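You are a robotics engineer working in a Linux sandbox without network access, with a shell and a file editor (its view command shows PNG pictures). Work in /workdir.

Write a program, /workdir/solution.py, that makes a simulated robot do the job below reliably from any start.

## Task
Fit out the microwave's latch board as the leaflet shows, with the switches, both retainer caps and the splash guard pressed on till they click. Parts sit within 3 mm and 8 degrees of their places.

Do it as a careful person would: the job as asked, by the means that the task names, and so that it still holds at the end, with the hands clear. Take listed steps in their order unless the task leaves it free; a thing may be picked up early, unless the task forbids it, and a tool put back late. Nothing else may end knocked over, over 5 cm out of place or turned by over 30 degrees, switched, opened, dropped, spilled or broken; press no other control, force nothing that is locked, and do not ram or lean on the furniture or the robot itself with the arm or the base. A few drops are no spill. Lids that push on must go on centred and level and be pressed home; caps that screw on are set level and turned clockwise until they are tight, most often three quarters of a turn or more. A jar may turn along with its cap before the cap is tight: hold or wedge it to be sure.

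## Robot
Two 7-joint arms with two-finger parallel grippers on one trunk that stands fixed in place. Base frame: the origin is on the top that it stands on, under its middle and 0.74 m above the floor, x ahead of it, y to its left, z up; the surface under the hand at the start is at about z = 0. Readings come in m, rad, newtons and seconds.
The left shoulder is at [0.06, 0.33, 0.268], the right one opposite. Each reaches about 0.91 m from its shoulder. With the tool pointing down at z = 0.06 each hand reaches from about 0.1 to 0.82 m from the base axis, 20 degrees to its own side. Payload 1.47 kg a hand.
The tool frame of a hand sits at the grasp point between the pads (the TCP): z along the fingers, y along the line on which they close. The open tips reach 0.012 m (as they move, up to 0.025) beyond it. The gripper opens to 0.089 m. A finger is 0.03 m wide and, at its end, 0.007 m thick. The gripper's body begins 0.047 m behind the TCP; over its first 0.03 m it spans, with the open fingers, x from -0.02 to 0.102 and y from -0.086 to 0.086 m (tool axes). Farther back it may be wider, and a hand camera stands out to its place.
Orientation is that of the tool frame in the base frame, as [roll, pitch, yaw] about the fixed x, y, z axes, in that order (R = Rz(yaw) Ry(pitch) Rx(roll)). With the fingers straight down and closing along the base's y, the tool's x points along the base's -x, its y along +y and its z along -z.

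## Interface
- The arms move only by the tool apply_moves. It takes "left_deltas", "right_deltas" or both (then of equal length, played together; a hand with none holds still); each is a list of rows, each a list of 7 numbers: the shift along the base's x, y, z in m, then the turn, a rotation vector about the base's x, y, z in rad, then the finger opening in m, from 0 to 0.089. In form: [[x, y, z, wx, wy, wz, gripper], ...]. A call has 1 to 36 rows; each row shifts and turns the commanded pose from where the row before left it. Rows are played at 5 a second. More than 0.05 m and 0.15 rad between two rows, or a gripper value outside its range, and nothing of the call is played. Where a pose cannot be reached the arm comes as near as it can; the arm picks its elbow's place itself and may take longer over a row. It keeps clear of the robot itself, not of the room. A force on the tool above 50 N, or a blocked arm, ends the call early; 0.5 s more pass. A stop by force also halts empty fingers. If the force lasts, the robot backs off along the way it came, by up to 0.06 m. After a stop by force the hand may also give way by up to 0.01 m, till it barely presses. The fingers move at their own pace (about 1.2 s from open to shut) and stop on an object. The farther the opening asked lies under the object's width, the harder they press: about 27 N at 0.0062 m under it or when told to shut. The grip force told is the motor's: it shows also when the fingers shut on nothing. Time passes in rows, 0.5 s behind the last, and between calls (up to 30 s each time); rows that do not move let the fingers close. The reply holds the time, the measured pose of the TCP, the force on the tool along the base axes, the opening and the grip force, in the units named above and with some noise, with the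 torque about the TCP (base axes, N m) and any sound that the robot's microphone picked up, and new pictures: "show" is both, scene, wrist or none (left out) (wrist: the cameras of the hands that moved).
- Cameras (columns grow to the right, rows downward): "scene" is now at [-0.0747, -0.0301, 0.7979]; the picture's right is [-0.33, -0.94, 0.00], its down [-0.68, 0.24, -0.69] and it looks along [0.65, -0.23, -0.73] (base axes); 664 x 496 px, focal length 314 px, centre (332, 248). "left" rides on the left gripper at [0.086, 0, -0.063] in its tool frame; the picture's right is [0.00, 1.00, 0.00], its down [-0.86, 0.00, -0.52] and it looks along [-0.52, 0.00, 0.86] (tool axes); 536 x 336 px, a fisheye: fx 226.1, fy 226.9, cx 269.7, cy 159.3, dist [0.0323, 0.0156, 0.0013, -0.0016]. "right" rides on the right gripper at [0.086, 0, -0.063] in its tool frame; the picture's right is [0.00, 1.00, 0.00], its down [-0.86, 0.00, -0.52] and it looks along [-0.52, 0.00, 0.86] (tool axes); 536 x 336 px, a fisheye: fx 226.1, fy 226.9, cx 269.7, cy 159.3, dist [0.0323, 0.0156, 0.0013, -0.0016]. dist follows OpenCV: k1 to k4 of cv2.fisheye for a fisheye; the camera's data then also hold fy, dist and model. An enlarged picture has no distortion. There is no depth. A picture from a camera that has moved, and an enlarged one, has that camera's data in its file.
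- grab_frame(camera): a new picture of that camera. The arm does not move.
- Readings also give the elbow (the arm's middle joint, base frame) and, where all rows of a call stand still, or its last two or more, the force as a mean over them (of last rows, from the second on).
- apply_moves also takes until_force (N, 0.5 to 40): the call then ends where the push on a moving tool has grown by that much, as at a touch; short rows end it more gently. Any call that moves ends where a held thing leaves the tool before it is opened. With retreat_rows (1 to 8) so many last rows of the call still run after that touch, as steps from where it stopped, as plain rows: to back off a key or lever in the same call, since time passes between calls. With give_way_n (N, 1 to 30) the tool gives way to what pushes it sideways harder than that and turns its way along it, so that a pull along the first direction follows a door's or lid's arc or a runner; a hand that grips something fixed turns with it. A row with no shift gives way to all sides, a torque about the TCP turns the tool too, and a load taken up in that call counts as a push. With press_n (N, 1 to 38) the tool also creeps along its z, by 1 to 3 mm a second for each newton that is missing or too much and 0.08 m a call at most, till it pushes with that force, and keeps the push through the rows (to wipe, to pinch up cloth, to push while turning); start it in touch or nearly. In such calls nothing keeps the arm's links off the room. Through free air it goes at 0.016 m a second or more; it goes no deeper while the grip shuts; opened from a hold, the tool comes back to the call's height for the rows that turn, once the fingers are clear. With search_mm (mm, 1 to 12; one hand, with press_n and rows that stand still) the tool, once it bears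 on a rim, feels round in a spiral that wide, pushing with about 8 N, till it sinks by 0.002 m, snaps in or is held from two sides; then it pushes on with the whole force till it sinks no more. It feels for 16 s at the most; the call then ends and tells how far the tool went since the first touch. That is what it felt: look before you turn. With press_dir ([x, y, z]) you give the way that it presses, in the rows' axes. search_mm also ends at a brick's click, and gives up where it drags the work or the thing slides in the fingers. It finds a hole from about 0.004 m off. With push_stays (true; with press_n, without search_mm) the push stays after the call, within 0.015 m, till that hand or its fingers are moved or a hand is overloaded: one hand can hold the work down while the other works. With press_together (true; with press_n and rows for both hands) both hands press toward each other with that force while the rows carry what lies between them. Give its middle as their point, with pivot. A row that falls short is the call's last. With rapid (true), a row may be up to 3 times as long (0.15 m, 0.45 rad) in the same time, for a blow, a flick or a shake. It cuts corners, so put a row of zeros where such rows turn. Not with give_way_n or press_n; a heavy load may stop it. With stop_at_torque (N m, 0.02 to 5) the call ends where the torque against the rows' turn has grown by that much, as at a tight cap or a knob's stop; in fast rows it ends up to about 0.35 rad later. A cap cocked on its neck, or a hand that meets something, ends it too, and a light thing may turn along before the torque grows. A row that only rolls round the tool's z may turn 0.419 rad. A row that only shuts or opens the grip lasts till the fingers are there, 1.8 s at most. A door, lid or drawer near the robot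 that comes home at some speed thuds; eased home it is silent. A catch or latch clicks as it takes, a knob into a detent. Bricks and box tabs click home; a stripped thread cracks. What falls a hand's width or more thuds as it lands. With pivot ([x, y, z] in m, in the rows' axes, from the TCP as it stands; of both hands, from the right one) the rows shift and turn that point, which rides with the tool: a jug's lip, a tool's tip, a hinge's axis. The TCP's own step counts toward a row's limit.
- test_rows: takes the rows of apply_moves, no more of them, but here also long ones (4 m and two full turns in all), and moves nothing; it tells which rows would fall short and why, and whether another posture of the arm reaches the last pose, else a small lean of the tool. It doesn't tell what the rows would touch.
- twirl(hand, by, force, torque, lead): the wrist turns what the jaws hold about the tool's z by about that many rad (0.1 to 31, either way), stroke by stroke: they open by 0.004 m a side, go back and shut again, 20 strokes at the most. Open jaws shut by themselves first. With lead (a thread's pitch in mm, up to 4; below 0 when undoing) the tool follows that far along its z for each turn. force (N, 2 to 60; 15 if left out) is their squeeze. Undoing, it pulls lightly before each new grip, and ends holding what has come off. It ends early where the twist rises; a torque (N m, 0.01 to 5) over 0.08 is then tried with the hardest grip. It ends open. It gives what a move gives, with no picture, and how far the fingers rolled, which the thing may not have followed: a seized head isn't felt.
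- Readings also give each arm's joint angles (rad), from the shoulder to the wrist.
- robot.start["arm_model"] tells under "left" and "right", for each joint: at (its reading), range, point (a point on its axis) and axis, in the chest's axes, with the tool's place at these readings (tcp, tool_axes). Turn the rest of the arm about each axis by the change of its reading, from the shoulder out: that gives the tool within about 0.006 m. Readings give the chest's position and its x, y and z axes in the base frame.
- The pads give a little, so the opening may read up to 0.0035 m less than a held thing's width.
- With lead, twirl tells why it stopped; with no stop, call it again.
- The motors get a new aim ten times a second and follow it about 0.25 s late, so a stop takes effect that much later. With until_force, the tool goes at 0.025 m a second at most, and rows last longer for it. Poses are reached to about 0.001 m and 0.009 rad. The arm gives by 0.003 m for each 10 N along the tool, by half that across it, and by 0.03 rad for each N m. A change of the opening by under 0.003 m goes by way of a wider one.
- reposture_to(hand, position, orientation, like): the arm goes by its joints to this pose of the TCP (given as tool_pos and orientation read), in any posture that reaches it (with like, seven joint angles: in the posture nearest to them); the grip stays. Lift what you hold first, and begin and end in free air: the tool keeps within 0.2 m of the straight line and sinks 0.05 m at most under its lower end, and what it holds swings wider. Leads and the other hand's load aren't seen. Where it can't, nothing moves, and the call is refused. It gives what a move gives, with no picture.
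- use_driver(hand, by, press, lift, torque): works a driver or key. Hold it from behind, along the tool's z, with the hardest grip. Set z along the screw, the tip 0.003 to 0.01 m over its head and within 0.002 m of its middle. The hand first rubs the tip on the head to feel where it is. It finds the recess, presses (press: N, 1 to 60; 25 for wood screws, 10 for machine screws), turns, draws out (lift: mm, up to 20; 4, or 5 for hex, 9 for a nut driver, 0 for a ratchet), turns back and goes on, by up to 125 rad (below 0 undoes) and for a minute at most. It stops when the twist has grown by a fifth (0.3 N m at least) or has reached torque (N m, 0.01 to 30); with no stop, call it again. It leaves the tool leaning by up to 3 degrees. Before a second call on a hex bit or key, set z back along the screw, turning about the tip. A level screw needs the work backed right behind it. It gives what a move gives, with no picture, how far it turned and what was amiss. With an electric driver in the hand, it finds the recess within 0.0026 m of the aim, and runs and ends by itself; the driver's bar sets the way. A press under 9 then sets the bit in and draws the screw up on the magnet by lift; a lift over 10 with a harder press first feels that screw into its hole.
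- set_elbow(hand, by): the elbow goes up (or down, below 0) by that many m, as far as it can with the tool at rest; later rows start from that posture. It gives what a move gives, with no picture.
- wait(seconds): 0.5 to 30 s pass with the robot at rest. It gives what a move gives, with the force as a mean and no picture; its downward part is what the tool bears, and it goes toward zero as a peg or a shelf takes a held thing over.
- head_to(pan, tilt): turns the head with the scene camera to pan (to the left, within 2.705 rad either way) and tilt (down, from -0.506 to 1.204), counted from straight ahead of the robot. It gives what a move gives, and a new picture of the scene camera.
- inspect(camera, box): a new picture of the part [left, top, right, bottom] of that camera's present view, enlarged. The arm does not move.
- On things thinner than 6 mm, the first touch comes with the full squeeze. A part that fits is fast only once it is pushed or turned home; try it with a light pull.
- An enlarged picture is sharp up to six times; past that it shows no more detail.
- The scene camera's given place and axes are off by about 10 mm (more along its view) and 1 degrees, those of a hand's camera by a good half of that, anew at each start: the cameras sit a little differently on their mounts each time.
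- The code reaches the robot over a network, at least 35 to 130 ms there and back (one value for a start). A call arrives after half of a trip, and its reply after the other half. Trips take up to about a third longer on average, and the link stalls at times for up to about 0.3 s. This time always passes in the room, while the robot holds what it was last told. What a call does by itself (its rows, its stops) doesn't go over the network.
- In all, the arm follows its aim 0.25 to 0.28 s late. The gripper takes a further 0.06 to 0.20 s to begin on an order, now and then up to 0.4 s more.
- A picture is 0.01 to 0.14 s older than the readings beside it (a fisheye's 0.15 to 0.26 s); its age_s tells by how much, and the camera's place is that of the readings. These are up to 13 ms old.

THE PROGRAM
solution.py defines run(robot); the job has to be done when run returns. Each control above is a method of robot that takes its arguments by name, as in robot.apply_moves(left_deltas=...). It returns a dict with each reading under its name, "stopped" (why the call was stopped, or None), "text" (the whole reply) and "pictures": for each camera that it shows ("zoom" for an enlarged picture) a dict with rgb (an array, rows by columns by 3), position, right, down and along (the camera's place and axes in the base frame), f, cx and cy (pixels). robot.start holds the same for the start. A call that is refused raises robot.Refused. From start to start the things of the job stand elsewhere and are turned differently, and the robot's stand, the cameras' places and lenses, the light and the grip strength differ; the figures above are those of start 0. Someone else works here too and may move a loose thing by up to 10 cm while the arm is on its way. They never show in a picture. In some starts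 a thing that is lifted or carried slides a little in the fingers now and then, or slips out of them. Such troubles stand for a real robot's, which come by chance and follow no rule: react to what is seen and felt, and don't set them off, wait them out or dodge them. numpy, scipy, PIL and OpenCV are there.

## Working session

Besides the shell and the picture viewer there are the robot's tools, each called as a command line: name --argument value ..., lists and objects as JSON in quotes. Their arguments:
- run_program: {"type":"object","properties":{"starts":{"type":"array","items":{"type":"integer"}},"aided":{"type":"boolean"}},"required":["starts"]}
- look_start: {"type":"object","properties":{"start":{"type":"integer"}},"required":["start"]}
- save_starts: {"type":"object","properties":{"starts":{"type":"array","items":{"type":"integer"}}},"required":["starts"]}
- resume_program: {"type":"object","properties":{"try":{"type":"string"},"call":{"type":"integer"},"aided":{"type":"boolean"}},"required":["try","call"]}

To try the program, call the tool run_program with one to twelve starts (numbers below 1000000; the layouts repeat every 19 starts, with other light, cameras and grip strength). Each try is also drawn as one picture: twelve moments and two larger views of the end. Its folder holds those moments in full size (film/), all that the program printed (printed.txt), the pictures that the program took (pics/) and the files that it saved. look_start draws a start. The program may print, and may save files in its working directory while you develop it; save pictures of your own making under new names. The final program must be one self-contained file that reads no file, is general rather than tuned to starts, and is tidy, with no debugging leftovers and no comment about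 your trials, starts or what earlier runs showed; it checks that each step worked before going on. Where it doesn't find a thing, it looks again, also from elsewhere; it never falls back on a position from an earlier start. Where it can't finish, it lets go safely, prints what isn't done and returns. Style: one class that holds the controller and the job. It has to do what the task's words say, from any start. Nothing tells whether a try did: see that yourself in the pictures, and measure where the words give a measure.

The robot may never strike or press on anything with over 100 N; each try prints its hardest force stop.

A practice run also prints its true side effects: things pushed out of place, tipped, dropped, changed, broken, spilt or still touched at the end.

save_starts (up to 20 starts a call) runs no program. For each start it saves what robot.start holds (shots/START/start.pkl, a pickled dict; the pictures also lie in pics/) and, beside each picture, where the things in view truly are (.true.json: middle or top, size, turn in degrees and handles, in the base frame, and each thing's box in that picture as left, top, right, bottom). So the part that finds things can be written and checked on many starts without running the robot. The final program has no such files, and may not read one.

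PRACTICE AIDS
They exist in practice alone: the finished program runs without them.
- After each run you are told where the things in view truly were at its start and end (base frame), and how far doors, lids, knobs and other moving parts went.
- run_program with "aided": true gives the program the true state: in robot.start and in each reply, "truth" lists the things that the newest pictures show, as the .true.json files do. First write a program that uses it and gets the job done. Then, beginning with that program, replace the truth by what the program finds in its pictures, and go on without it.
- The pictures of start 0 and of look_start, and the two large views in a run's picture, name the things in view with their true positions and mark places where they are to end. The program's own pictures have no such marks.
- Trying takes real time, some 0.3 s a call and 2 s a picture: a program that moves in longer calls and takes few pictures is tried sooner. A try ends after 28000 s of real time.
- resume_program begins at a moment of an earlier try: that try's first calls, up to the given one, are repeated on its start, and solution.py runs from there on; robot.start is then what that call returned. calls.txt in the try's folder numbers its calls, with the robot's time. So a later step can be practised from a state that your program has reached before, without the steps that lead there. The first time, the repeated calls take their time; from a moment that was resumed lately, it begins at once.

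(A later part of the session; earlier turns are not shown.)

```bash
cd /workdir && cat build.sh && ./build.sh && cmp job.py solution.py && wc -l solution.py && python -c "import ast;ast.parse(open('solution.py').read());print('ok')" && ls && for s in 403 417 410 402 407 404 406 399 400 401 405 408; do echo -n "$s:$((s%19)) "; done
```

```text
#!/bin/bash
# build.sh [tail]  -> job.py (the real program) and solution.py (job.py plus an optional dev tail)
cd /workdir
cat src/[a-z]_*.py > job.py
if [ -n "$1" ]; then cat job.py dev/$1.py > solution.py; else cp job.py solution.py; fi
1828 solution.py
ok
build.sh
dev
devlib.py
job.py
mont.py
pics
runs
shots
solution.py
src
start0
tab.py
403:4 417:18 410:11 402:3 407:8 404:5 406:7 399:0 400:1 401:2 405:6 408:9 
```

```bash
cd /workdir && sed -n 1,420p solution.py
```

```text
"""Fit out a microwave's latch board: three switches, two levers, two caps and the splash guard.

The head camera finds the board, the leaflet stand and the loose parts. The hand cameras are
calibrated on the board and measure each part by fitting its shape to close-up pictures. A part
that lies badly is first laid down upright in a free place. Each part is then put on under force
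control, pressed till it clicks, and looked at again in its place.

Lengths are metres, except in the shape tables, which are in millimetres. A pose is a 4x4 matrix.
"""
from functools import lru_cache
from itertools import islice, product
from types import SimpleNamespace as Record

import cv2
import numpy as np
from scipy.spatial import ConvexHull
from scipy.spatial.transform import Rotation

MM = 0.001
DEG = np.pi / 180
EX, EY, EZ = np.eye(3)


# ---------------------------------------------------------------- poses

def unit(v):
    return v / (np.linalg.norm(v, axis=-1, keepdims=True) + 1e-12)


def pose(position=(0, 0, 0), turn=(0, 0, 0)):
    """A pose from a position and either a rotation vector or a rotation matrix."""
    turn = np.array(turn, float)
    result = np.eye(4)
    result[:3, :3] = cv2.Rodrigues(turn)[0] if turn.ndim == 1 else turn
    result[:3, 3] = position
    return result


def twist(six):
    return pose(six[:3], six[3:6])


def inverse(a):
    return pose(-a[:3, :3].T @ a[:3, 3], a[:3, :3].T)


def apply(a, points):
    return points @ a[:3, :3].T + a[:3, 3]


def shifted(a, by):
    return pose(by) @ a


def turn_between(a, b):
    """The rotation vector, in base axes, that turns pose a into pose b."""
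    return Rotation.from_matrix(b[:3, :3] @ a[:3, :3].T).as_rotvec()


def angle(u, v):
    return np.arccos(np.clip(unit(u) @ unit(v), -1, 1))


def swing(u, v):
    """The shortest rotation vector that takes direction u to direction v."""
    axis = np.cross(u, v)
    if np.linalg.norm(axis) < 1e-7:
        axis = np.cross(u, EY)
    return unit(axis) * angle(u, v)


def heading(yaw):
    return np.array([np.cos(yaw), np.sin(yaw), 0])


def wrap(a):
    return (a + np.pi) % (2 * np.pi) - np.pi


def tool_pose(position, yaw, lean=(0, 0, 0)):
    """The fingers point down, the camera stands out toward yaw, and then the whole hand leans."""
    return pose(position, lean) @ pose(turn=yaw * EZ) @ np.diag([1.0, -1, -1, 1])


def yaw_and_lean(tool):
    lean = swing(-EZ, tool[:3, 2])
    ahead = pose(turn=-lean)[:3, :3] @ tool[:3, 0]
    return np.arctan2(ahead[1], ahead[0]), lean


# ---------------------------------------------------------------- shapes

def box(x0, x1, y0, y1, z0, z1, bevel=0.0, paint="body", kind="box"):
    return Record(kind=kind, lo=np.array([x0, y0, z0]) * MM, hi=np.array([x1, y1, z1]) * MM,
                  bevel=bevel * MM, paint=paint)


def block(lo, hi):
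    """A box between two corners that are given in metres."""
    return box(*np.ravel([lo, hi], "F") / MM)


def cylinder(x, y, radius, z0, z1, bevel=0.0, paint="body", kind="cylinder"):
    return box(x - radius, x + radius, y - radius, y + radius, z0, z1, bevel, paint, kind)


def hole(x, y, radius, z0, z1):
    return cylinder(x, y, radius, z0, z1, kind="hole")


def solids(shape):
    return [s for s in shape if s.kind != "hole"]


def distance(shape, points):
    """The signed distance of points from a shape."""
    result = np.full(points.shape[:-1], np.inf)
    for s in solids(shape):
        centred = np.abs(points - (s.lo + s.hi) / 2)
        gap = centred - (s.hi - s.lo) / 2
        if s.kind == "cylinder":
            gap[..., 0] = np.hypot(centred[..., 0], centred[..., 1]) - (s.hi[0] - s.lo[0]) / 2
            gap[..., 1] = -1
        outside = np.sqrt((np.maximum(gap, 0) ** 2).sum(-1))
        result = np.minimum(result, outside + np.minimum(gap.max(-1), 0))
    return result


def hidden(shape, points, eye):
    """Which of the points the shape hides from the eye."""
    ray = eye - points
    ray = np.where(np.abs(ray) < 1e-9, 1e-9, ray)
    result = np.zeros(len(points), bool)
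    for s in solids(shape):
        a, b = (s.lo - points) / ray, (s.hi - points) / ray
        enter, leave = np.minimum(a, b).max(1), np.maximum(a, b).min(1)
        if s.kind == "cylinder":
            start, way = (points - (s.lo + s.hi) / 2)[:, :2], ray[:, :2]
            square, cross = (way ** 2).sum(1), (start * way).sum(1)
            excess = (start ** 2).sum(1) - ((s.hi[0] - s.lo[0]) / 2) ** 2
            root = np.sqrt(np.maximum(cross ** 2 - square * excess, 0))
            enter = np.maximum(enter, (-cross - root) / square)
            leave = np.minimum(leave, (-cross + root) / square)
        result |= (leave > np.maximum(enter, 0) + 1e-9) & (enter < 1)
    return result


def grid(lo, hi, step):
    spans = [np.linspace(a, b, int(np.ceil((b - a) / step - 1e-9)) + 1) for a, b in zip(lo, hi)]
    return np.stack(np.meshgrid(*spans, indexing="ij"), -1).reshape(-1, len(spans))


def skin(shape, step):
    """Points on the surfaces of a shape's solids, about step apart."""
    points = []
    for s in solids(shape):
        if s.kind == "box":
            inner = grid(s.lo, s.hi, step)
            points.append(inner[(np.isclose(inner, s.lo) | np.isclose(inner, s.hi)).any(1)])
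        else:
            radius = (s.hi[0] - s.lo[0]) / 2
            count = 4 * max(4, int(np.ceil(np.pi * radius / 2 / step)))
            ring = np.array([heading(a) for a in np.arange(count) * 2 * np.pi / count]) * radius
            for axial in grid(s.lo + [radius, radius, 0], s.hi - [radius, radius, 0], step):
                points += [axial + ring, axial[None]]
    return np.vstack(points)


def corners(shape):
    """The corners of a shape's convex hull."""
    points = skin(shape, 1.0)
    return points[ConvexHull(points).vertices]


def edge_points(shape, step):
    """Samples along a shape's edges: place, tangent, and the normals of the two faces that meet."""
    rows = []

    def add(place, tangent, first, second, bevel, is_hole):
        ones = np.ones((len(place), 1))
        rows.append(np.hstack([place, tangent * ones, first * ones, second * ones,
                               bevel * ones, is_hole * ones]))

    for s in shape:
        middle, half = (s.lo + s.hi) / 2, (s.hi - s.lo) / 2
        if s.kind == "box":
            for along, u, v in product(range(3), (-1, 1), (-1, 1)):
                if half[along] > 0.75 * MM:
                    count = max(2, int(2 * half[along] / step))
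                    tangent, first, second = np.roll(np.eye(3), -along, 0) * [[1], [u], [v]]
                    share = np.linspace(-1, 1, count + 2)[1:-1, None]
                    add(middle + half * (share * tangent + first + second),
                        tangent, first, second, s.bevel, False)
        else:
            count = max(12, int(2 * np.pi * half[0] / step))
            ring = np.array([heading(a) for a in np.arange(count) * 2 * np.pi / count])
            for end in (-EZ, EZ):
                add(middle + half * (ring + end), np.cross(EZ, ring), end,
                    -ring if s.kind == "hole" else ring, s.bevel, s.kind == "hole")
    rows = np.vstack(rows)
    place, first, second, is_hole = rows[:, :3], rows[:, 6:9], rows[:, 9:12], rows[:, 13] > 0
    thin = 0.1 * MM
    buried = ((distance(shape, place + thin * (first - second / 2)) < 0)
              | (distance(shape, place + thin * (second - first / 2)) < 0))
    at_surface = ((distance(shape, place - thin * first) < 0)
                  & (distance(shape, place + thin * first) > 0))
    return rows[np.where(is_hole, at_surface, ~buried)]


def model(shape, step):
    return Record(shape=shape, step=step, edges=edge_points(shape, step), corners=corners(shape))


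def visible_edges(thing, eye):
    """The places and tangents of a model's edge samples that show from the eye."""
    rows = [thing.edges]
    for s in thing.shape:
        middle, half = (s.lo + s.hi) / 2, (s.hi - s.lo) / 2
        toward = (eye - middle) * [1, 1, 0]
        sine = half[0] / (np.linalg.norm(toward) + 1e-9)
        if s.kind == "cylinder" and half[2] > MM and sine < 1:
            toward = unit(toward)
            share = np.linspace(-1, 1, max(2, int(2 * half[2] / thing.step)) + 2)[1:-1, None]
            for side in (-1, 1):
                out = toward * sine + side * np.cross(EZ, toward) * np.sqrt(1 - sine ** 2)
                rest = np.r_[EZ, unit(out + 0.3 * toward), unit(out - 0.3 * toward), 0, 0]
                rows.append(np.hstack([middle + half * (out + share * EZ),
                                       np.tile(rest, (len(share), 1))]))
    rows = np.vstack(rows)
    facing = np.stack([(rows[:, k:k + 3] * (eye - rows[:, :3])).sum(1) > 0 for k in (6, 9)], 1)
    keep = np.where(rows[:, 13] > 0, facing[:, 0], facing.any(1))
    place, tangent, first, second, bevel, is_hole = np.split(rows[keep], [3, 6, 9, 12, 13], 1)
    rim = ~facing[keep].all(1)
    both = first + second * (1 - is_hole)
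    out = unit(np.cross(tangent, eye - place))
    out *= np.where((out * both).sum(1, keepdims=True) < 0, -1, 1)
    seen = ~hidden(thing.shape, place + 0.1 * MM * both, eye)
    place = place + bevel * (np.where(rim[:, None], out, both * 0.707) - both)
    return Record(place=place[seen], tangent=tangent[seen])


# ---------------------------------------------------------------- the things of the job

# The latch board's frame lies in the middle of its plate's top, with x toward the rail.
PLATE_HEIGHT, JOB_BOARD_HEIGHT = 0.030, 0.012
STATIONS = (-66, 0, 66)
LEVER_POSTS = (-40, 33)
PLATE = [box(-40, 40, -95.9, 95.9, -4.25, 0), box(36.9, 40, -95.9, 95.9, 0, 6, 0.5)]
FIXTURE = [box(-49.6, 49.6, -114.7, 114.7, -18, -4.25)]
FIXTURE += [cylinder(x, y, 3.45, -4.25, -2.45) for x, y in product((-41, 41), (-106, 106))]
STUDS = [cylinder(14, y, 3, 0, 16.7) for y in LEVER_POSTS]
STUDS += [cylinder(-17.7, y, 2.6, 0, 11.5) for y in (-36, 36)]
STUDS += [s for y in STATIONS for s in (
    cylinder(-10.3, y - 15.4, 1.3, 0, 7.5), cylinder(-19.9, y + 6.9, 1.3, 0, 7.5),
    box(-21, -9.2, y - 21.5, y - 18.7, 0, 4.2), box(21.3, 24.7, y - 4, y + 4, 0, 5.1))]
JOB_BOARD = [box(-62, 158, -225, 225, -30, -18)]
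BOARD = model(PLATE + FIXTURE, 3 * MM)
STUD_POINTS = skin(STUDS, 2 * MM)

# The table stands against a wall, which is behind the robot and this far from the latch board's middle.
WALL_DISTANCE = 0.547

# The leaflet stand's frame lies in the middle of the sheet's lower edge, with x to the reader.
STAND_HALF_WIDTH, STAND_DEPTH, STAND_HEIGHT, STAND_LEAN = 0.21, 0.193, 0.265, 0.152

# A part's frame lies in its underside, with the axes of the board when the part is in its place.
SWITCH = [box(-7.95, 7.95, -13.95, 13.95, 0, 10.1), box(7.95, 10, 1.8, 5.8, 2.7, 7.4, 0.4, "white"),
          hole(4.8, -11.1, 1.86, 0, 10.1), hole(-4.8, 11.1, 1.86, 0, 10.1)]
SWITCH += [box(x - 0.3, x + 0.3, 13.95, 22.8, 2.7, 7.4, paint="brass") for x in (-4.5, 4.5)]
HUB = [cylinder(0, 0, 7.05, 0, 9.5, 0.5), hole(0, 0, 3.4, 0, 9.5)]
SHORT_LEVER = HUB + [box(-4, 4, -30.3, 0, 0, 8.5, 0.4), box(-14.9, -4, -29.2, -23, 0.1, 8.4, 0.6)]
LONG_LEVER = HUB + [box(-4, 4, -37, 37, 0, 8.5, 0.4)]
LONG_LEVER += [box(-14.8, -4, y, y + 6, 0.1, 8.4, 0.6) for y in (-36, 30)]
CAP = [cylinder(0, 0, 7.4, 0, 10.2, 0.5), cylinder(0, 0, 5.9, 10.2, 11.5, 0.3), hole(0, 0, 4.3, 0, 7)]
GUARD = [box(-13.6, 13.6, -87.8, 87.8, 12.3, 15, 0.3), box(-13.6, -12, -87.8, 87.8, 0.3, 12.3, 0.3),
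         box(-3.7, 2.9, -25, 25, 15, 26.8, 0.6)]
GUARD += [s for y in (-36, 36) for s in (cylinder(-0.55, y, 5.55, 0.2, 12.3, 0.3),
                                         hole(-0.55, y, 4.1, 0.2, 11))]


def stand_distance(points):
    """About how far points, given in the stand's frame, are from the leaflet stand."""
    x, y, z = np.moveaxis(points, -1, 0)
    along = np.clip((z * STAND_HEIGHT - x * STAND_LEAN) / (STAND_HEIGHT ** 2 + STAND_LEAN ** 2), 0, 1)
    gap = np.hypot(x + along * STAND_LEAN, z - along * STAND_HEIGHT)
    within = (x * STAND_HEIGHT + z * STAND_LEAN < 0) & (z < STAND_HEIGHT) & (x > -STAND_DEPTH)
    return np.hypot(np.where(within, 0, gap), np.maximum(np.abs(y) - STAND_HALF_WIDTH, 0))


# ---------------------------------------------------------------- the hand

OPEN = 0.089
CAMERA_MOUNT = pose([0.086, 0, -0.063],
                    Rotation.from_matrix([[0, -0.8557, -0.5175], [1, 0, 0], [0, -0.5175, 0.8557]]).as_matrix())


def tip_reach(opening):
    """How far the fingertips reach beyond the grasp point."""
    return np.interp(opening, [0.024, 0.04, 0.06, 0.075, OPEN], [0.0252, 0.024, 0.0213, 0.0175, 0.012])


def finger_shape(inner, outer):
    """The room that the fingers sweep between two openings, in the tool's frame."""
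    near, far = inner / 2 / MM, outer / 2 / MM
    tip, back = tip_reach(inner) / MM, tip_reach(outer) / MM
    shape = []
    for half_width, start, end, low, high in ((15.2, near, far + 6.6, back - 41, tip),
                                              (9, near + 3, far + 13.3, back - 41, tip - 8),
                                              (12, near + 3, far + 20, back - 58, tip - 40),
                                              (9, near, far + 36, back - 75, tip - 53),
                                              (9, near, far + 52, back - 95, tip - 63)):
        shape += [box(-half_width, half_width, start, end, low, high),
                  box(-half_width, half_width, -end, -start, low, high)]
    return shape


HAND_BODY = [box(-24, 24, -50, 50, -80, -37), box(-39, 39, -54, 54, -190, -70),
             box(70, 110, -20, 20, -103, -60), box(30, 80, -8, 8, -125, -80),
             box(-62, -30, -21, 21, -127, -74)]


@lru_cache
def hand_skin(opening_mm):
    """Points on the hand, with the room that its fingers take up to that opening."""
    return skin(HAND_BODY + finger_shape(0, opening_mm * MM), 0.03)


# ---------------------------------------------------------------- the arm

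def arm_frames(arm, joints):
    """Each joint's point and axis, and the tool's pose, at these joint angles."""
    frame, points, axes = arm.chest, [], []
    for point, axis, turned in zip(arm.points, arm.axes, joints - arm.zero):
        points.append(apply(frame, point))
        axes.append(frame[:3, :3] @ axis)
        turn = cv2.Rodrigues(axis * turned)[0]
        frame = frame @ pose(point - turn @ point, turn)
    return np.array(points), np.array(axes), frame @ arm.tool


def solve_arm(arm, joints, goal, first_free=0):
    """The nearest joint angles that put the tool at the goal, or None. Rows move the arm that way."""
    joints = np.array(joints, float)
    for _ in range(16):
        points, axes, tool = arm_frames(arm, joints)
        error = np.r_[goal[:3, 3] - tool[:3, 3], 0.3 * turn_between(tool, goal)]
        if np.abs(error).max() < MM:
            free = ((joints > arm.limits[:, 0] + 0.06) & (joints < arm.limits[:, 1] - 0.06)).all()
            return joints if free and np.linalg.norm(points[5] - points[0]) < 0.63 else None
        slopes = np.vstack([np.cross(axes, tool[:3, 3] - points).T, 0.3 * axes.T])[:, first_free:]
        change = slopes.T @ np.linalg.solve(slopes @ slopes.T + 2e-5 * np.eye(6), error)
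        joints[first_free:] += change * min(1, 0.45 / np.abs(change).max())
    return None


def arm_balls(arm, joints):
    """The centres and radii of balls that cover the arm, with the housings beside its joints."""
    points, axes, tool = arm_frames(arm, joints)
    shoulder, elbow, wrist = points[0], points[3], points[5]
    housing = -0.075 * arm.side * axes[1]
    centres = [*np.linspace(shoulder, points[2], 8)[1:],
               *(np.linspace(shoulder, points[2], 8)[:4] + housing),
               *(elbow + k * axes[3] for k in (-0.055, 0.055)),
               *np.linspace(wrist + axes[4] * ((elbow - wrist) @ axes[4]), wrist, 8),
               *(wrist + k * axes[5] for k in (-0.04, 0.04)), tool[:3, 3] - 0.24 * tool[:3, 2]]
    return np.array(centres), np.array([0.06] * 13 + [0.055] * 8 + [0.048] * 3)


# ---------------------------------------------------------------- pictures

def camera_of(picture):
    axes = np.array([picture["right"], picture["down"], picture["along"]]).T
    return pose(picture["position"], Rotation.from_matrix(axes).as_matrix())


def view_of(picture, camera, tool=None, opening=None):
    """A picture without distortion, with its camera's pose and the pose of the hand that bears it."""
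    image = np.asarray(picture["rgb"], np.float32)
    return Record(image=cv2.GaussianBlur(image, (0, 0), 0.8), camera=camera, focal=picture["f"],
                  centre=np.array([picture["cx"], picture["cy"]]), tool=tool, opening=opening)


def project(view, points):
    local = (points - view.camera[:3, 3]) @ view.camera[:3, :3]
    return local[..., :2] / np.maximum(local[..., 2:], 1e-3) * view.focal + view.centre


def rays(view, pixels):
    flat = (pixels - view.centre) / view.focal
    return unit(np.concatenate([flat, np.ones_like(flat[..., :1])], -1) @ view.camera[:3, :3].T)


def on_level(view, pixels, height):
    """Where the rays through these pixels meet a level plane."""
    eye, way = view.camera[:3, 3], rays(view, pixels)
    return eye + way * (height - eye[2]) / np.minimum(way[..., 2:], -1e-3)


def fisheye_pixel(lens, local):
    off_axis = np.hypot(local[0], local[1]) + 1e-9
    theta = np.arctan2(off_axis, local[2])
    bent = theta * np.polyval([*lens["dist"][::-1], 1], theta ** 2)
    return np.array([lens["cx"], lens["cy"]]) + np.array([lens["f"], lens["fy"]]) * bent * local[:2] / off_axis


def in_picture(view, pixels, margin=0):
    return ((pixels >= margin) & (pixels < np.array(view.image.shape[1::-1]) - 1 - margin)).all(-1)


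def sample(image, pixels):
    """The image's values at an array of pixel places, interpolated."""
    flat = pixels.reshape(-1, 2).astype(np.float32)
    padded = np.resize(flat, (len(flat) // 1024 + 1, 1024, 2))
    values = cv2.remap(image, padded, None, cv2.INTER_LINEAR, borderMode=cv2.BORDER_REPLICATE)
    return values.reshape(-1, *image.shape[2:])[:len(flat)].reshape(*pixels.shape[:-1], *image.shape[2:])


def behind_hand(view, points):
    """Which of the points the camera's own hand hides."""
    if view.tool is None:
```

run_program --starts '[403,417,410,402,407,404,406,399,400,401,405,408]'

```text
start 403: the program ran to its end; ended at 585 s after 344 calls; force stops 0; side effects: none; picture: runs/032_start403/film.png
truly, at the start (base frame, m): yellow switch lever middle [0.33, -0.028, 0.017], turned 90.0 degrees; green switch lever middle [0.515, 0.418, 0.005], turned -147.0 degrees; black door switch middle [0.408, -0.015, 0.017], turned 34.0 degrees; red door switch middle [0.557, 0.247, 0.005], turned -64.0 degrees; blue door switch middle [0.28, 0.44, 0.005], turned -137.0 degrees; black retainer cap middle [0.247, 0.291, 0.006], turned 75.0 degrees; black retainer cap middle [0.551, 0.047, 0.006], turned -124.0 degrees; splash guard middle [0.465, 0.14, 0.026], turned 90.0 degrees; latch board middle [0.352, 0.14, 0.03], turned 90.0 degrees; latch job board middle [0.4, 0.14, 0.006], turned 90.0 degrees; latch leaflet middle [0.159, 0.02, 0.133], turned 90.0 degrees
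truly, at the end (base frame, m): yellow switch lever middle [0.362, 0.088, 0.035], turned 90.0 degrees; green switch lever middle [0.361, 0.173, 0.035], turned 90.0 degrees; black door switch middle [0.338, 0.074, 0.035], turned 90.0 degrees; red door switch middle [0.338, 0.14, 0.035], turned 91.0 degrees; blue door switch middle [0.338, 0.206, 0.035], turned 90.0 degrees; black retainer cap middle [0.366, 0.173, 0.046], turned -22.0 degrees; black retainer cap middle [0.366, 0.1, 0.046], turned -107.0 degrees; splash guard middle [0.335, 0.14, 0.044], turned 90.0 degrees

start 417: the program ran to its end; ended at 688 s after 396 calls; force stops 0; side effects: none; picture: runs/032_start417/film.png
truly, at the start (base frame, m): yellow switch lever middle [0.535, -0.105, 0.005], turned -143.0 degrees; green switch lever middle [0.528, 0.379, 0.005], turned 154.0 degrees; black door switch middle [0.492, 0.128, 0.017], turned 119.0 degrees; red door switch middle [0.333, -0.104, 0.005], turned 132.0 degrees; blue door switch middle [0.539, 0.267, 0.005], turned -31.0 degrees; black retainer cap middle [0.536, 0.024, 0.006], turned 112.0 degrees; black retainer cap middle [0.278, 0.398, 0.006], turned -49.0 degrees; splash guard middle [0.433, 0.211, 0.026], turned -91.0 degrees; latch job board middle [0.4, 0.14, 0.006], turned 90.0 degrees; latch board middle [0.352, 0.14, 0.03], turned 90.0 degrees; latch leaflet middle [0.169, 0.036, 0.133], turned 88.0 degrees
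truly, at the end (base frame, m): yellow switch lever middle [0.362, 0.088, 0.035], turned 91.0 degrees; green switch lever middle [0.362, 0.173, 0.035], turned 90.0 degrees; black door switch middle [0.338, 0.074, 0.035], turned 90.0 degrees; red door switch middle [0.338, 0.14, 0.035], turned 90.0 degrees; blue door switch middle [0.338, 0.206, 0.035], turned 90.0 degrees; black retainer cap middle [0.366, 0.173, 0.046], turned -160.0 degrees; black retainer cap middle [0.366, 0.1, 0.046], turned 169.0 degrees; splash guard middle [0.335, 0.14, 0.044], turned 90.0 degrees
Trouble after 6 of 8 steps: it is not between the fingers

start 410: the program ran to its end; ended at 908 s after 548 calls; force stops 0; side effects: none; picture: runs/032_start410/film.png
truly, at the start (base frame, m): yellow switch lever middle [0.607, -0.234, 0.005], turned -68.0 degrees; green switch lever middle [0.501, -0.075, 0.017], turned -65.0 degrees; black door switch middle [0.465, -0.483, 0.017], turned 176.0 degrees; red door switch middle [0.538, -0.402, 0.017], turned -152.0 degrees; blue door switch middle [0.374, -0.068, 0.017], turned -108.0 degrees; black retainer cap middle [0.486, 0.012, 0.006], turned -118.0 degrees; black retainer cap middle [0.315, -0.069, 0.006], turned 139.0 degrees; splash guard middle [0.515, -0.26, 0.026], turned 90.0 degrees; latch leaflet middle [0.22, -0.361, 0.133], turned 89.0 degrees; latch board middle [0.402, -0.26, 0.03], turned 90.0 degrees; latch job board middle [0.45, -0.26, 0.006], turned 90.0 degrees
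truly, at the end (base frame, m): yellow switch lever middle [0.411, -0.311, 0.035], turned 90.0 degrees; green switch lever middle [0.412, -0.227, 0.035], turned 90.0 degrees; black door switch middle [0.388, -0.325, 0.035], turned 90.0 degrees; red door switch middle [0.388, -0.259, 0.035], turned 90.0 degrees; blue door switch middle [0.388, -0.193, 0.035], turned 90.0 degrees; black retainer cap middle [0.416, -0.3, 0.046], turned 113.0 degrees; black retainer cap middle [0.416, -0.227, 0.046], turned -89.0 degrees; splash guard middle [0.384, -0.26, 0.044], turned 90.0 degrees; latch leaflet middle [0.22, -0.361, 0.133], turned 89.0 degrees; blue work t-shirt middle [0.339, 0.671, 0.016]; latch board middle [0.402, -0.26, 0.03], turned 90.0 degrees; latch job board middle [0.45, -0.26, 0.006], turned 90.0 degrees
Trouble after 0 of 8 steps: the right arm was stopped on its way: stopped (right hand): the held thing left the tool; the commanded pose is now the measured one
Trouble after 2 of 8 steps: the right arm was stopped on its way: stopped (right hand): the held thing left the tool; the commanded pose is now the measured one
Trouble after 5 of 8 steps: the right arm was stopped on its way: stopped (right hand): the held thing left the tool; the commanded pose is now the measured one

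start 402: the program ran to its end; ended at 767 s after 439 calls; force stops 0; side effects: none; picture: runs/032_start402/film.png
truly, at the start (base frame, m): yellow switch lever middle [0.309, -0.111, 0.017], turned -177.0 degrees; green switch lever middle [0.3, 0.357, 0.005], turned 127.0 degrees; black door switch middle [0.571, 0.014, 0.005], turned 88.0 degrees; red door switch middle [0.538, 0.176, 0.005], turned 73.0 degrees; blue door switch middle [0.277, 0.245, 0.009], turned 68.0 degrees; black retainer cap middle [0.484, 0.235, 0.018], turned 175.0 degrees; black retainer cap middle [0.535, 0.29, 0.006], turned 66.0 degrees; splash guard middle [0.466, 0.04, 0.026], turned 90.0 degrees; latch board middle [0.352, 0.04, 0.03], turned 90.0 degrees; latch job board middle [0.4, 0.04, 0.006], turned 90.0 degrees; latch leaflet middle [0.162, -0.002, 0.133], turned 91.0 degrees
truly, at the end (base frame, m): yellow switch lever middle [0.362, -0.011, 0.035], turned 89.0 degrees; green switch lever middle [0.361, 0.073, 0.035], turned 90.0 degrees; black door switch middle [0.338, -0.025, 0.035], turned 90.0 degrees; red door switch middle [0.338, 0.041, 0.035], turned 90.0 degrees; blue door switch middle [0.338, 0.107, 0.035], turned 91.0 degrees; black retainer cap middle [0.366, 0.073, 0.046], turned -17.0 degrees; black retainer cap middle [0.366, 0.0, 0.046], turned 173.0 degrees; splash guard middle [0.334, 0.04, 0.044], turned 90.0 degrees

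start 407: the program ran to its end; ended at 841 s after 469 calls; force stops 0; side effects: none; picture: runs/032_start407/film.png
truly, at the start (base frame, m): yellow switch lever middle [0.506, -0.073, 0.017], turned -154.0 degrees; green switch lever middle [0.296, 0.348, 0.005], turned 97.0 degrees; black door switch middle [0.507, 0.015, 0.017], turned 79.0 degrees; red door switch middle [0.351, -0.285, 0.005], turned 149.0 degrees; blue door switch middle [0.521, 0.07, 0.005], turned -95.0 degrees; black retainer cap middle [0.558, 0.138, 0.006], turned 18.0 degrees; black retainer cap middle [0.451, 0.065, 0.018], turned -116.0 degrees; splash guard middle [0.563, 0.019, 0.014], turned 93.0 degrees; latch board middle [0.352, 0.04, 0.03], turned 90.0 degrees; latch job board middle [0.4, 0.04, 0.006], turned 90.0 degrees; latch leaflet middle [0.158, -0.005, 0.133], turned 90.0 degrees
truly, at the end (base frame, m): yellow switch lever middle [0.362, -0.011, 0.035], turned 90.0 degrees; green switch lever middle [0.362, 0.073, 0.035], turned 89.0 degrees; black door switch middle [0.338, -0.026, 0.035], turned 90.0 degrees; red door switch middle [0.338, 0.04, 0.035], turned 90.0 degrees; blue door switch middle [0.338, 0.106, 0.035], turned 90.0 degrees; black retainer cap middle [0.366, 0.0, 0.046], turned 173.0 degrees; black retainer cap middle [0.366, 0.073, 0.046], turned 77.0 degrees; splash guard middle [0.334, 0.04, 0.044], turned 90.0 degrees
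Trouble after 4 of 8 steps: it is not between the fingers

start 404: the program ran to its end; ended at 668 s after 395 calls; force stops 0; side effects: none; picture: runs/032_start404/film.png
truly, at the start (base frame, m): yellow switch lever middle [0.434, -0.14, 0.017], turned 1.0 degrees; green switch lever middle [0.562, 0.066, 0.005], turned -15.0 degrees; black door switch middle [0.571, -0.055, 0.005], turned -98.0 degrees; red door switch middle [0.54, -0.237, 0.005], turned 14.0 degrees; blue door switch middle [0.365, 0.337, 0.005], turned 133.0 degrees; black retainer cap middle [0.459, -0.046, 0.018], turned 124.0 degrees; black retainer cap middle [0.393, 0.286, 0.006], turned 147.0 degrees; splash guard middle [0.51, 0.207, 0.021], turned -128.0 degrees; latch board middle [0.352, 0.04, 0.03], turned 90.0 degrees; latch leaflet middle [0.169, -0.02, 0.133], turned 88.0 degrees; latch job board middle [0.4, 0.04, 0.006], turned 90.0 degrees
truly, at the end (base frame, m): yellow switch lever middle [0.362, -0.012, 0.035], turned 90.0 degrees; green switch lever middle [0.362, 0.073, 0.035], turned 90.0 degrees; black door switch middle [0.338, -0.026, 0.035], turned 90.0 degrees; red door switch middle [0.338, 0.04, 0.035], turned 90.0 degrees; blue door switch middle [0.338, 0.106, 0.035], turned 90.0 degrees; black retainer cap middle [0.366, 0.073, 0.046], turned -99.0 degrees; black retainer cap middle [0.366, 0.0, 0.046], turned -138.0 degrees; splash guard middle [0.334, 0.04, 0.044], turned 90.0 degrees

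start 406: the program ran to its end; ended at 672 s after 362 calls; force stops 0; side effects: none; picture: runs/032_start406/film.png
truly, at the start (base frame, m): yellow switch lever middle [0.571, 0.1, 0.005], turned -57.0 degrees; green switch lever middle [0.507, 0.299, 0.011], turned -103.0 degrees; black door switch middle [0.363, -0.257, 0.005], turned 148.0 degrees; red door switch middle [0.462, 0.038, 0.017], turned -122.0 degrees; blue door switch middle [0.368, 0.332, 0.005], turned -12.0 degrees; black retainer cap middle [0.56, 0.152, 0.006], turned -99.0 degrees; black retainer cap middle [0.541, 0.198, 0.006], turned -55.0 degrees; splash guard middle [0.53, -0.187, 0.014], turned -98.0 degrees; latch leaflet middle [0.168, 0.004, 0.133], turned 91.0 degrees; latch board middle [0.352, 0.04, 0.03], turned 90.0 degrees; latch job board middle [0.4, 0.04, 0.006], turned 90.0 degrees
truly, at the end (base frame, m): yellow switch lever middle [0.362, -0.012, 0.035], turned 90.0 degrees; green switch lever middle [0.361, 0.073, 0.035], turned 90.0 degrees; black door switch middle [0.338, -0.026, 0.035], turned 90.0 degrees; red door switch middle [0.338, 0.04, 0.035], turned 90.0 degrees; blue door switch middle [0.338, 0.106, 0.035], turned 90.0 degrees; black retainer cap middle [0.366, 0.0, 0.046], turned 72.0 degrees; black retainer cap middle [0.366, 0.073, 0.046], turned 67.0 degrees; splash guard middle [0.334, 0.04, 0.044], turned 90.0 degrees

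start 399: the program ran to its end; ended at 775 s after 438 calls; force stops 0; side effects: none; picture: runs/032_start399/film.png
truly, at the start (base frame, m): yellow switch lever middle [0.513, -0.346, 0.013], turned 127.0 degrees; green switch lever middle [0.533, 0.094, 0.017], turned -178.0 degrees; black door switch middle [0.604, -0.098, 0.005], turned 47.0 degrees; red door switch middle [0.458, -0.271, 0.017], turned -44.0 degrees; blue door switch middle [0.417, 0.18, 0.005], turned -8.0 degrees; black retainer cap middle [0.605, 0.034, 0.006], turned 104.0 degrees; black retainer cap middle [0.455, 0.048, 0.018], turned 106.0 degrees; splash guard middle [0.496, -0.09, 0.026], turned -84.0 degrees; latch leaflet middle [0.224, -0.234, 0.133], turned 89.0 degrees; latch board middle [0.402, -0.11, 0.03], turned 90.0 degrees; latch job board middle [0.45, -0.11, 0.006], turned 90.0 degrees
truly, at the end (base frame, m): yellow switch lever middle [0.411, -0.161, 0.035], turned 90.0 degrees; green switch lever middle [0.411, -0.077, 0.035], turned 89.0 degrees; black door switch middle [0.388, -0.176, 0.035], turned 90.0 degrees; red door switch middle [0.388, -0.11, 0.035], turned 90.0 degrees; blue door switch middle [0.388, -0.044, 0.035], turned 90.0 degrees; black retainer cap middle [0.416, -0.077, 0.046], turned 94.0 degrees; black retainer cap middle [0.416, -0.15, 0.046], turned 175.0 degrees; splash guard middle [0.384, -0.11, 0.044], turned 90.0 degrees; latch leaflet middle [0.224, -0.234, 0.133], turned 89.0 degrees; blue work t-shirt middle [0.339, 0.821, 0.016]

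start 400: the program ran to its end; ended at 776 s after 419 calls; force stops 0; side effects: none; picture: runs/032_start400/film.png
truly, at the start (base frame, m): yellow switch lever middle [0.575, 0.003, 0.005], turned -39.0 degrees; green switch lever middle [0.457, 0.127, 0.017], turned 106.0 degrees; black door switch middle [0.432, -0.081, 0.017], turned -79.0 degrees; red door switch middle [0.458, -0.231, 0.005], turned -143.0 degrees; blue door switch middle [0.497, 0.294, 0.005], turned 71.0 degrees; black retainer cap middle [0.293, 0.258, 0.018], turned -59.0 degrees; black retainer cap middle [0.368, 0.322, 0.006], turned -165.0 degrees; splash guard middle [0.539, 0.0, 0.011], turned -91.0 degrees; latch board middle [0.352, 0.04, 0.03], turned 90.0 degrees; latch leaflet middle [0.163, -0.003, 0.133], turned 92.0 degrees; latch job board middle [0.4, 0.04, 0.006], turned 90.0 degrees
truly, at the end (base frame, m): yellow switch lever middle [0.362, -0.012, 0.035], turned 90.0 degrees; green switch lever middle [0.362, 0.073, 0.035], turned 90.0 degrees; black door switch middle [0.338, -0.026, 0.035], turned 90.0 degrees; red door switch middle [0.338, 0.04, 0.035], turned 90.0 degrees; blue door switch middle [0.338, 0.106, 0.035], turned 90.0 degrees; black retainer cap middle [0.366, 0.0, 0.046], turned 153.0 degrees; black retainer cap middle [0.366, 0.073, 0.046], turned -23.0 degrees; splash guard middle [0.334, 0.04, 0.044], turned 90.0 degrees

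start 401: the program ran to its end; ended at 597 s after 363 calls; force stops 0; side effects: none; picture: runs/032_start401/film.png
truly, at the start (base frame, m): yellow switch lever middle [0.429, -0.504, 0.005], turned -82.0 degrees; green switch lever middle [0.5, -0.103, 0.017], turned 105.0 degrees; black door switch middle [0.602, -0.327, 0.005], turned 166.0 degrees; red door switch middle [0.605, -0.404, 0.005], turned 9.0 degrees; blue door switch middle [0.304, -0.045, 0.005], turned 85.0 degrees; black retainer cap middle [0.604, -0.027, 0.006], turned 131.0 degrees; black retainer cap middle [0.536, 0.01, 0.018], turned -21.0 degrees; splash guard middle [0.552, -0.223, 0.021], turned 145.0 degrees; latch leaflet middle [0.224, -0.291, 0.133], turned 90.0 degrees; latch board middle [0.402, -0.21, 0.03], turned 90.0 degrees; latch job board middle [0.45, -0.21, 0.006], turned 90.0 degrees
truly, at the end (base frame, m): yellow switch lever middle [0.411, -0.262, 0.035], turned 90.0 degrees; green switch lever middle [0.411, -0.177, 0.035], turned 90.0 degrees; black door switch middle [0.388, -0.276, 0.035], turned 90.0 degrees; red door switch middle [0.388, -0.21, 0.035], turned 91.0 degrees; blue door switch middle [0.388, -0.144, 0.035], turned 91.0 degrees; black retainer cap middle [0.416, -0.25, 0.046], turned -26.0 degrees; black retainer cap middle [0.416, -0.177, 0.046], turned -68.0 degrees; splash guard middle [0.384, -0.21, 0.044], turned 90.0 degrees; latch leaflet middle [0.224, -0.291, 0.133], turned 90.0 degrees; blue work t-shirt middle [0.339, 0.721, 0.016]; latch board middle [0.402, -0.21, 0.03], turned 90.0 degrees; latch job board middle [0.45, -0.21, 0.006], turned 90.0 degrees
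Trouble after 4 of 8 steps: it is not between the fingers

start 405: the program ran to its end; ended at 640 s after 395 calls; force stops 0; side effects: none; picture: runs/032_start405/film.png
truly, at the start (base frame, m): yellow switch lever middle [0.558, -0.247, 0.017], turned -13.0 degrees; green switch lever middle [0.345, 0.187, 0.005], turned 126.0 degrees; black door switch middle [0.61, -0.298, 0.005], turned -131.0 degrees; red door switch middle [0.543, -0.072, 0.017], turned -142.0 degrees; blue door switch middle [0.569, 0.002, 0.013], turned 159.0 degrees; black retainer cap middle [0.587, 0.088, 0.006], turned 94.0 degrees; black retainer cap middle [0.456, 0.171, 0.006], turned 93.0 degrees; splash guard middle [0.595, -0.127, 0.014], turned 94.0 degrees; latch leaflet middle [0.223, -0.148, 0.133], turned 91.0 degrees; latch board middle [0.402, -0.11, 0.03], turned 90.0 degrees; latch job board middle [0.45, -0.11, 0.006], turned 90.0 degrees
truly, at the end (base frame, m): yellow switch lever middle [0.411, -0.162, 0.035], turned 90.0 degrees; green switch lever middle [0.412, -0.077, 0.035], turned 90.0 degrees; black door switch middle [0.388, -0.176, 0.035], turned 90.0 degrees; red door switch middle [0.388, -0.11, 0.035], turned 90.0 degrees; blue door switch middle [0.388, -0.044, 0.035], turned 90.0 degrees; black retainer cap middle [0.416, -0.077, 0.046], turned -131.0 degrees; black retainer cap middle [0.416, -0.15, 0.046], turned -59.0 degrees; splash guard middle [0.384, -0.11, 0.044], turned 90.0 degrees; blue work t-shirt middle [0.339, 0.821, 0.016]; latch leaflet middle [0.223, -0.148, 0.133], turned 91.0 degrees

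start 408: the program ran to its end; ended at 809 s after 492 calls; force stops 0; side effects: none; picture: runs/032_start408/film.png
truly, at the start (base frame, m): yellow switch lever middle [0.54, -0.307, 0.017], turned -96.0 degrees; green switch lever middle [0.583, -0.115, 0.012], turned -178.0 degrees; black door switch middle [0.547, -0.248, 0.017], turned 154.0 degrees; red door switch middle [0.535, -0.385, 0.005], turned 71.0 degrees; blue door switch middle [0.35, 0.133, 0.01], turned -124.0 degrees; black retainer cap middle [0.448, 0.099, 0.018], turned 46.0 degrees; black retainer cap middle [0.61, 0.15, 0.006], turned -34.0 degrees; splash guard middle [0.515, -0.11, 0.026], turned 90.0 degrees; latch leaflet middle [0.221, -0.256, 0.133], turned 92.0 degrees; latch board middle [0.402, -0.11, 0.03], turned 90.0 degrees; latch job board middle [0.45, -0.11, 0.006], turned 90.0 degrees
truly, at the end (base frame, m): yellow switch lever middle [0.411, -0.162, 0.035], turned 90.0 degrees; green switch lever middle [0.412, -0.077, 0.035], turned 90.0 degrees; black door switch middle [0.388, -0.176, 0.035], turned 90.0 degrees; red door switch middle [0.388, -0.11, 0.035], turned 90.0 degrees; blue door switch middle [0.388, -0.044, 0.035], turned 90.0 degrees; black retainer cap middle [0.416, -0.077, 0.046], turned 52.0 degrees; black retainer cap middle [0.416, -0.15, 0.046], turned -165.0 degrees; splash guard middle [0.384, -0.11, 0.044], turned 90.0 degrees; latch leaflet middle [0.221, -0.256, 0.133], turned 92.0 degrees; blue work t-shirt middle [0.339, 0.821, 0.016]
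Trouble after 4 of 8 steps: it is not between the fingers
```

View /workdir/runs/032_start410/film.png

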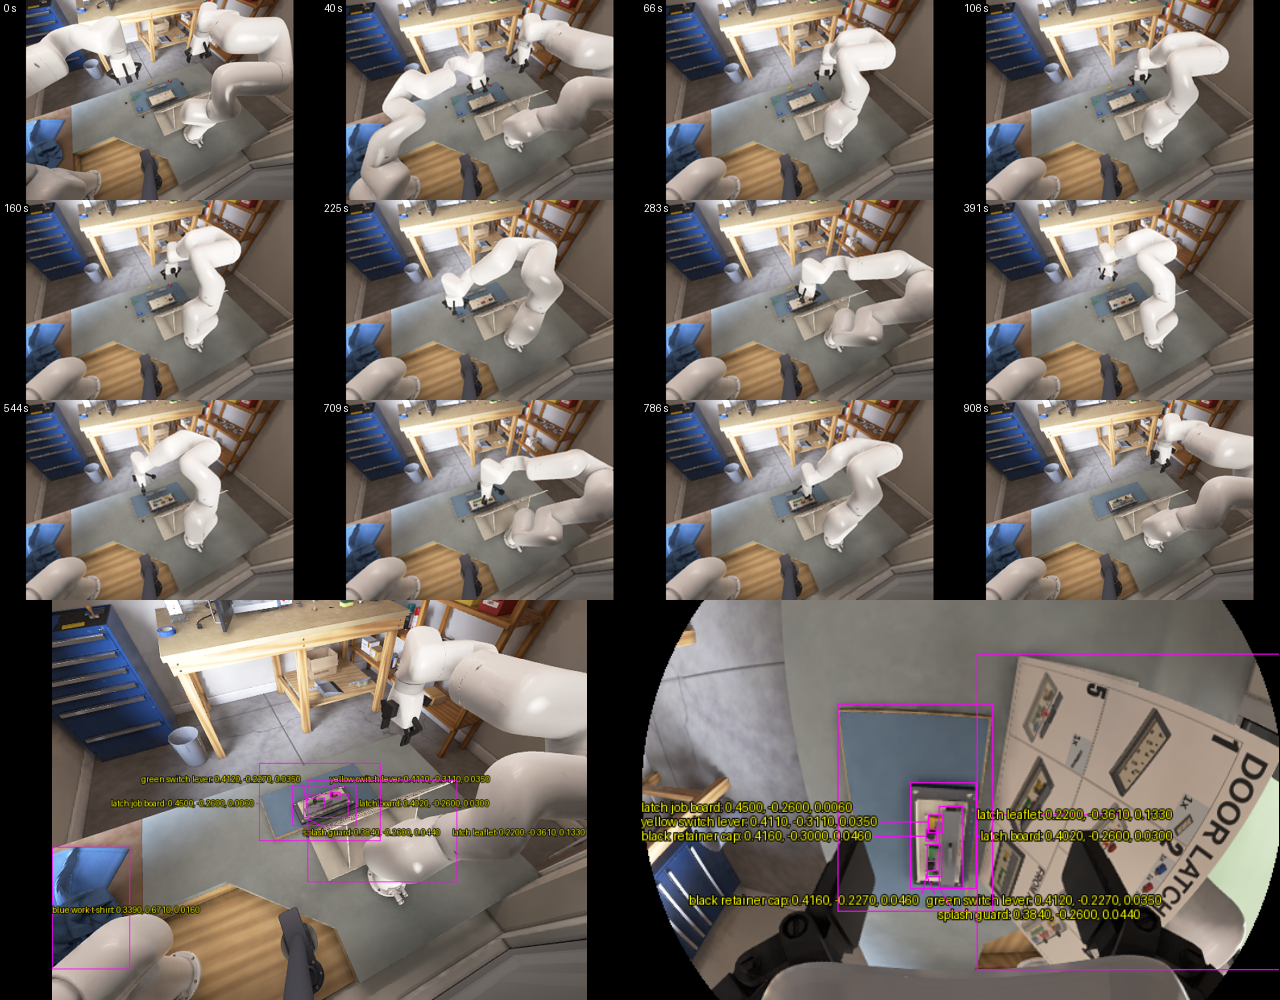

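```bash
cd /workdir && ls runs/032_start410 runs/032_start410/film && for d in runs/032_*; do echo "== $d"; cat $d/printed.txt; echo "clicks: $(grep -ci click $d/calls.txt)"; done; head -5 runs/032_start410/calls.txt
```

```text
runs/032_start410:
calls.txt
film
film.png
pics
printed.txt
solution.py

runs/032_start410/film:
00_0s.png
01_40s.png
02_66s.png
03_106s.png
04_160s.png
05_225s.png
06_283s.png
07_391s.png
08_544s.png
09_709s.png
10_786s.png
11_908s.png
== runs/032_start399
clicks: 0
== runs/032_start400
clicks: 0
== runs/032_start401
Trouble after 4 of 8 steps: it is not between the fingers
clicks: 0
== runs/032_start402
clicks: 0
== runs/032_start403
clicks: 0
== runs/032_start404
clicks: 0
== runs/032_start405
clicks: 0
== runs/032_start406
clicks: 0
== runs/032_start407
Trouble after 4 of 8 steps: it is not between the fingers
clicks: 0
== runs/032_start408
Trouble after 4 of 8 steps: it is not between the fingers
clicks: 0
== runs/032_start410
Trouble after 0 of 8 steps: the right arm was stopped on its way: stopped (right hand): the held thing left the tool; the commanded pose is now the measured one
Trouble after 2 of 8 steps: the right arm was stopped on its way: stopped (right hand): the held thing left the tool; the commanded pose is now the measured one
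Trouble after 5 of 8 steps: the right arm was stopped on its way: stopped (right hand): the held thing left the tool; the commanded pose is now the measured one
clicks: 0
== runs/032_start417
Trouble after 6 of 8 steps: it is not between the fingers
clicks: 0
1 1.1 s head_to
2 9.4 s reposture_to
3 11.1 s reposture_to
4 12.1 s wait
5 12.1 s inspect
```

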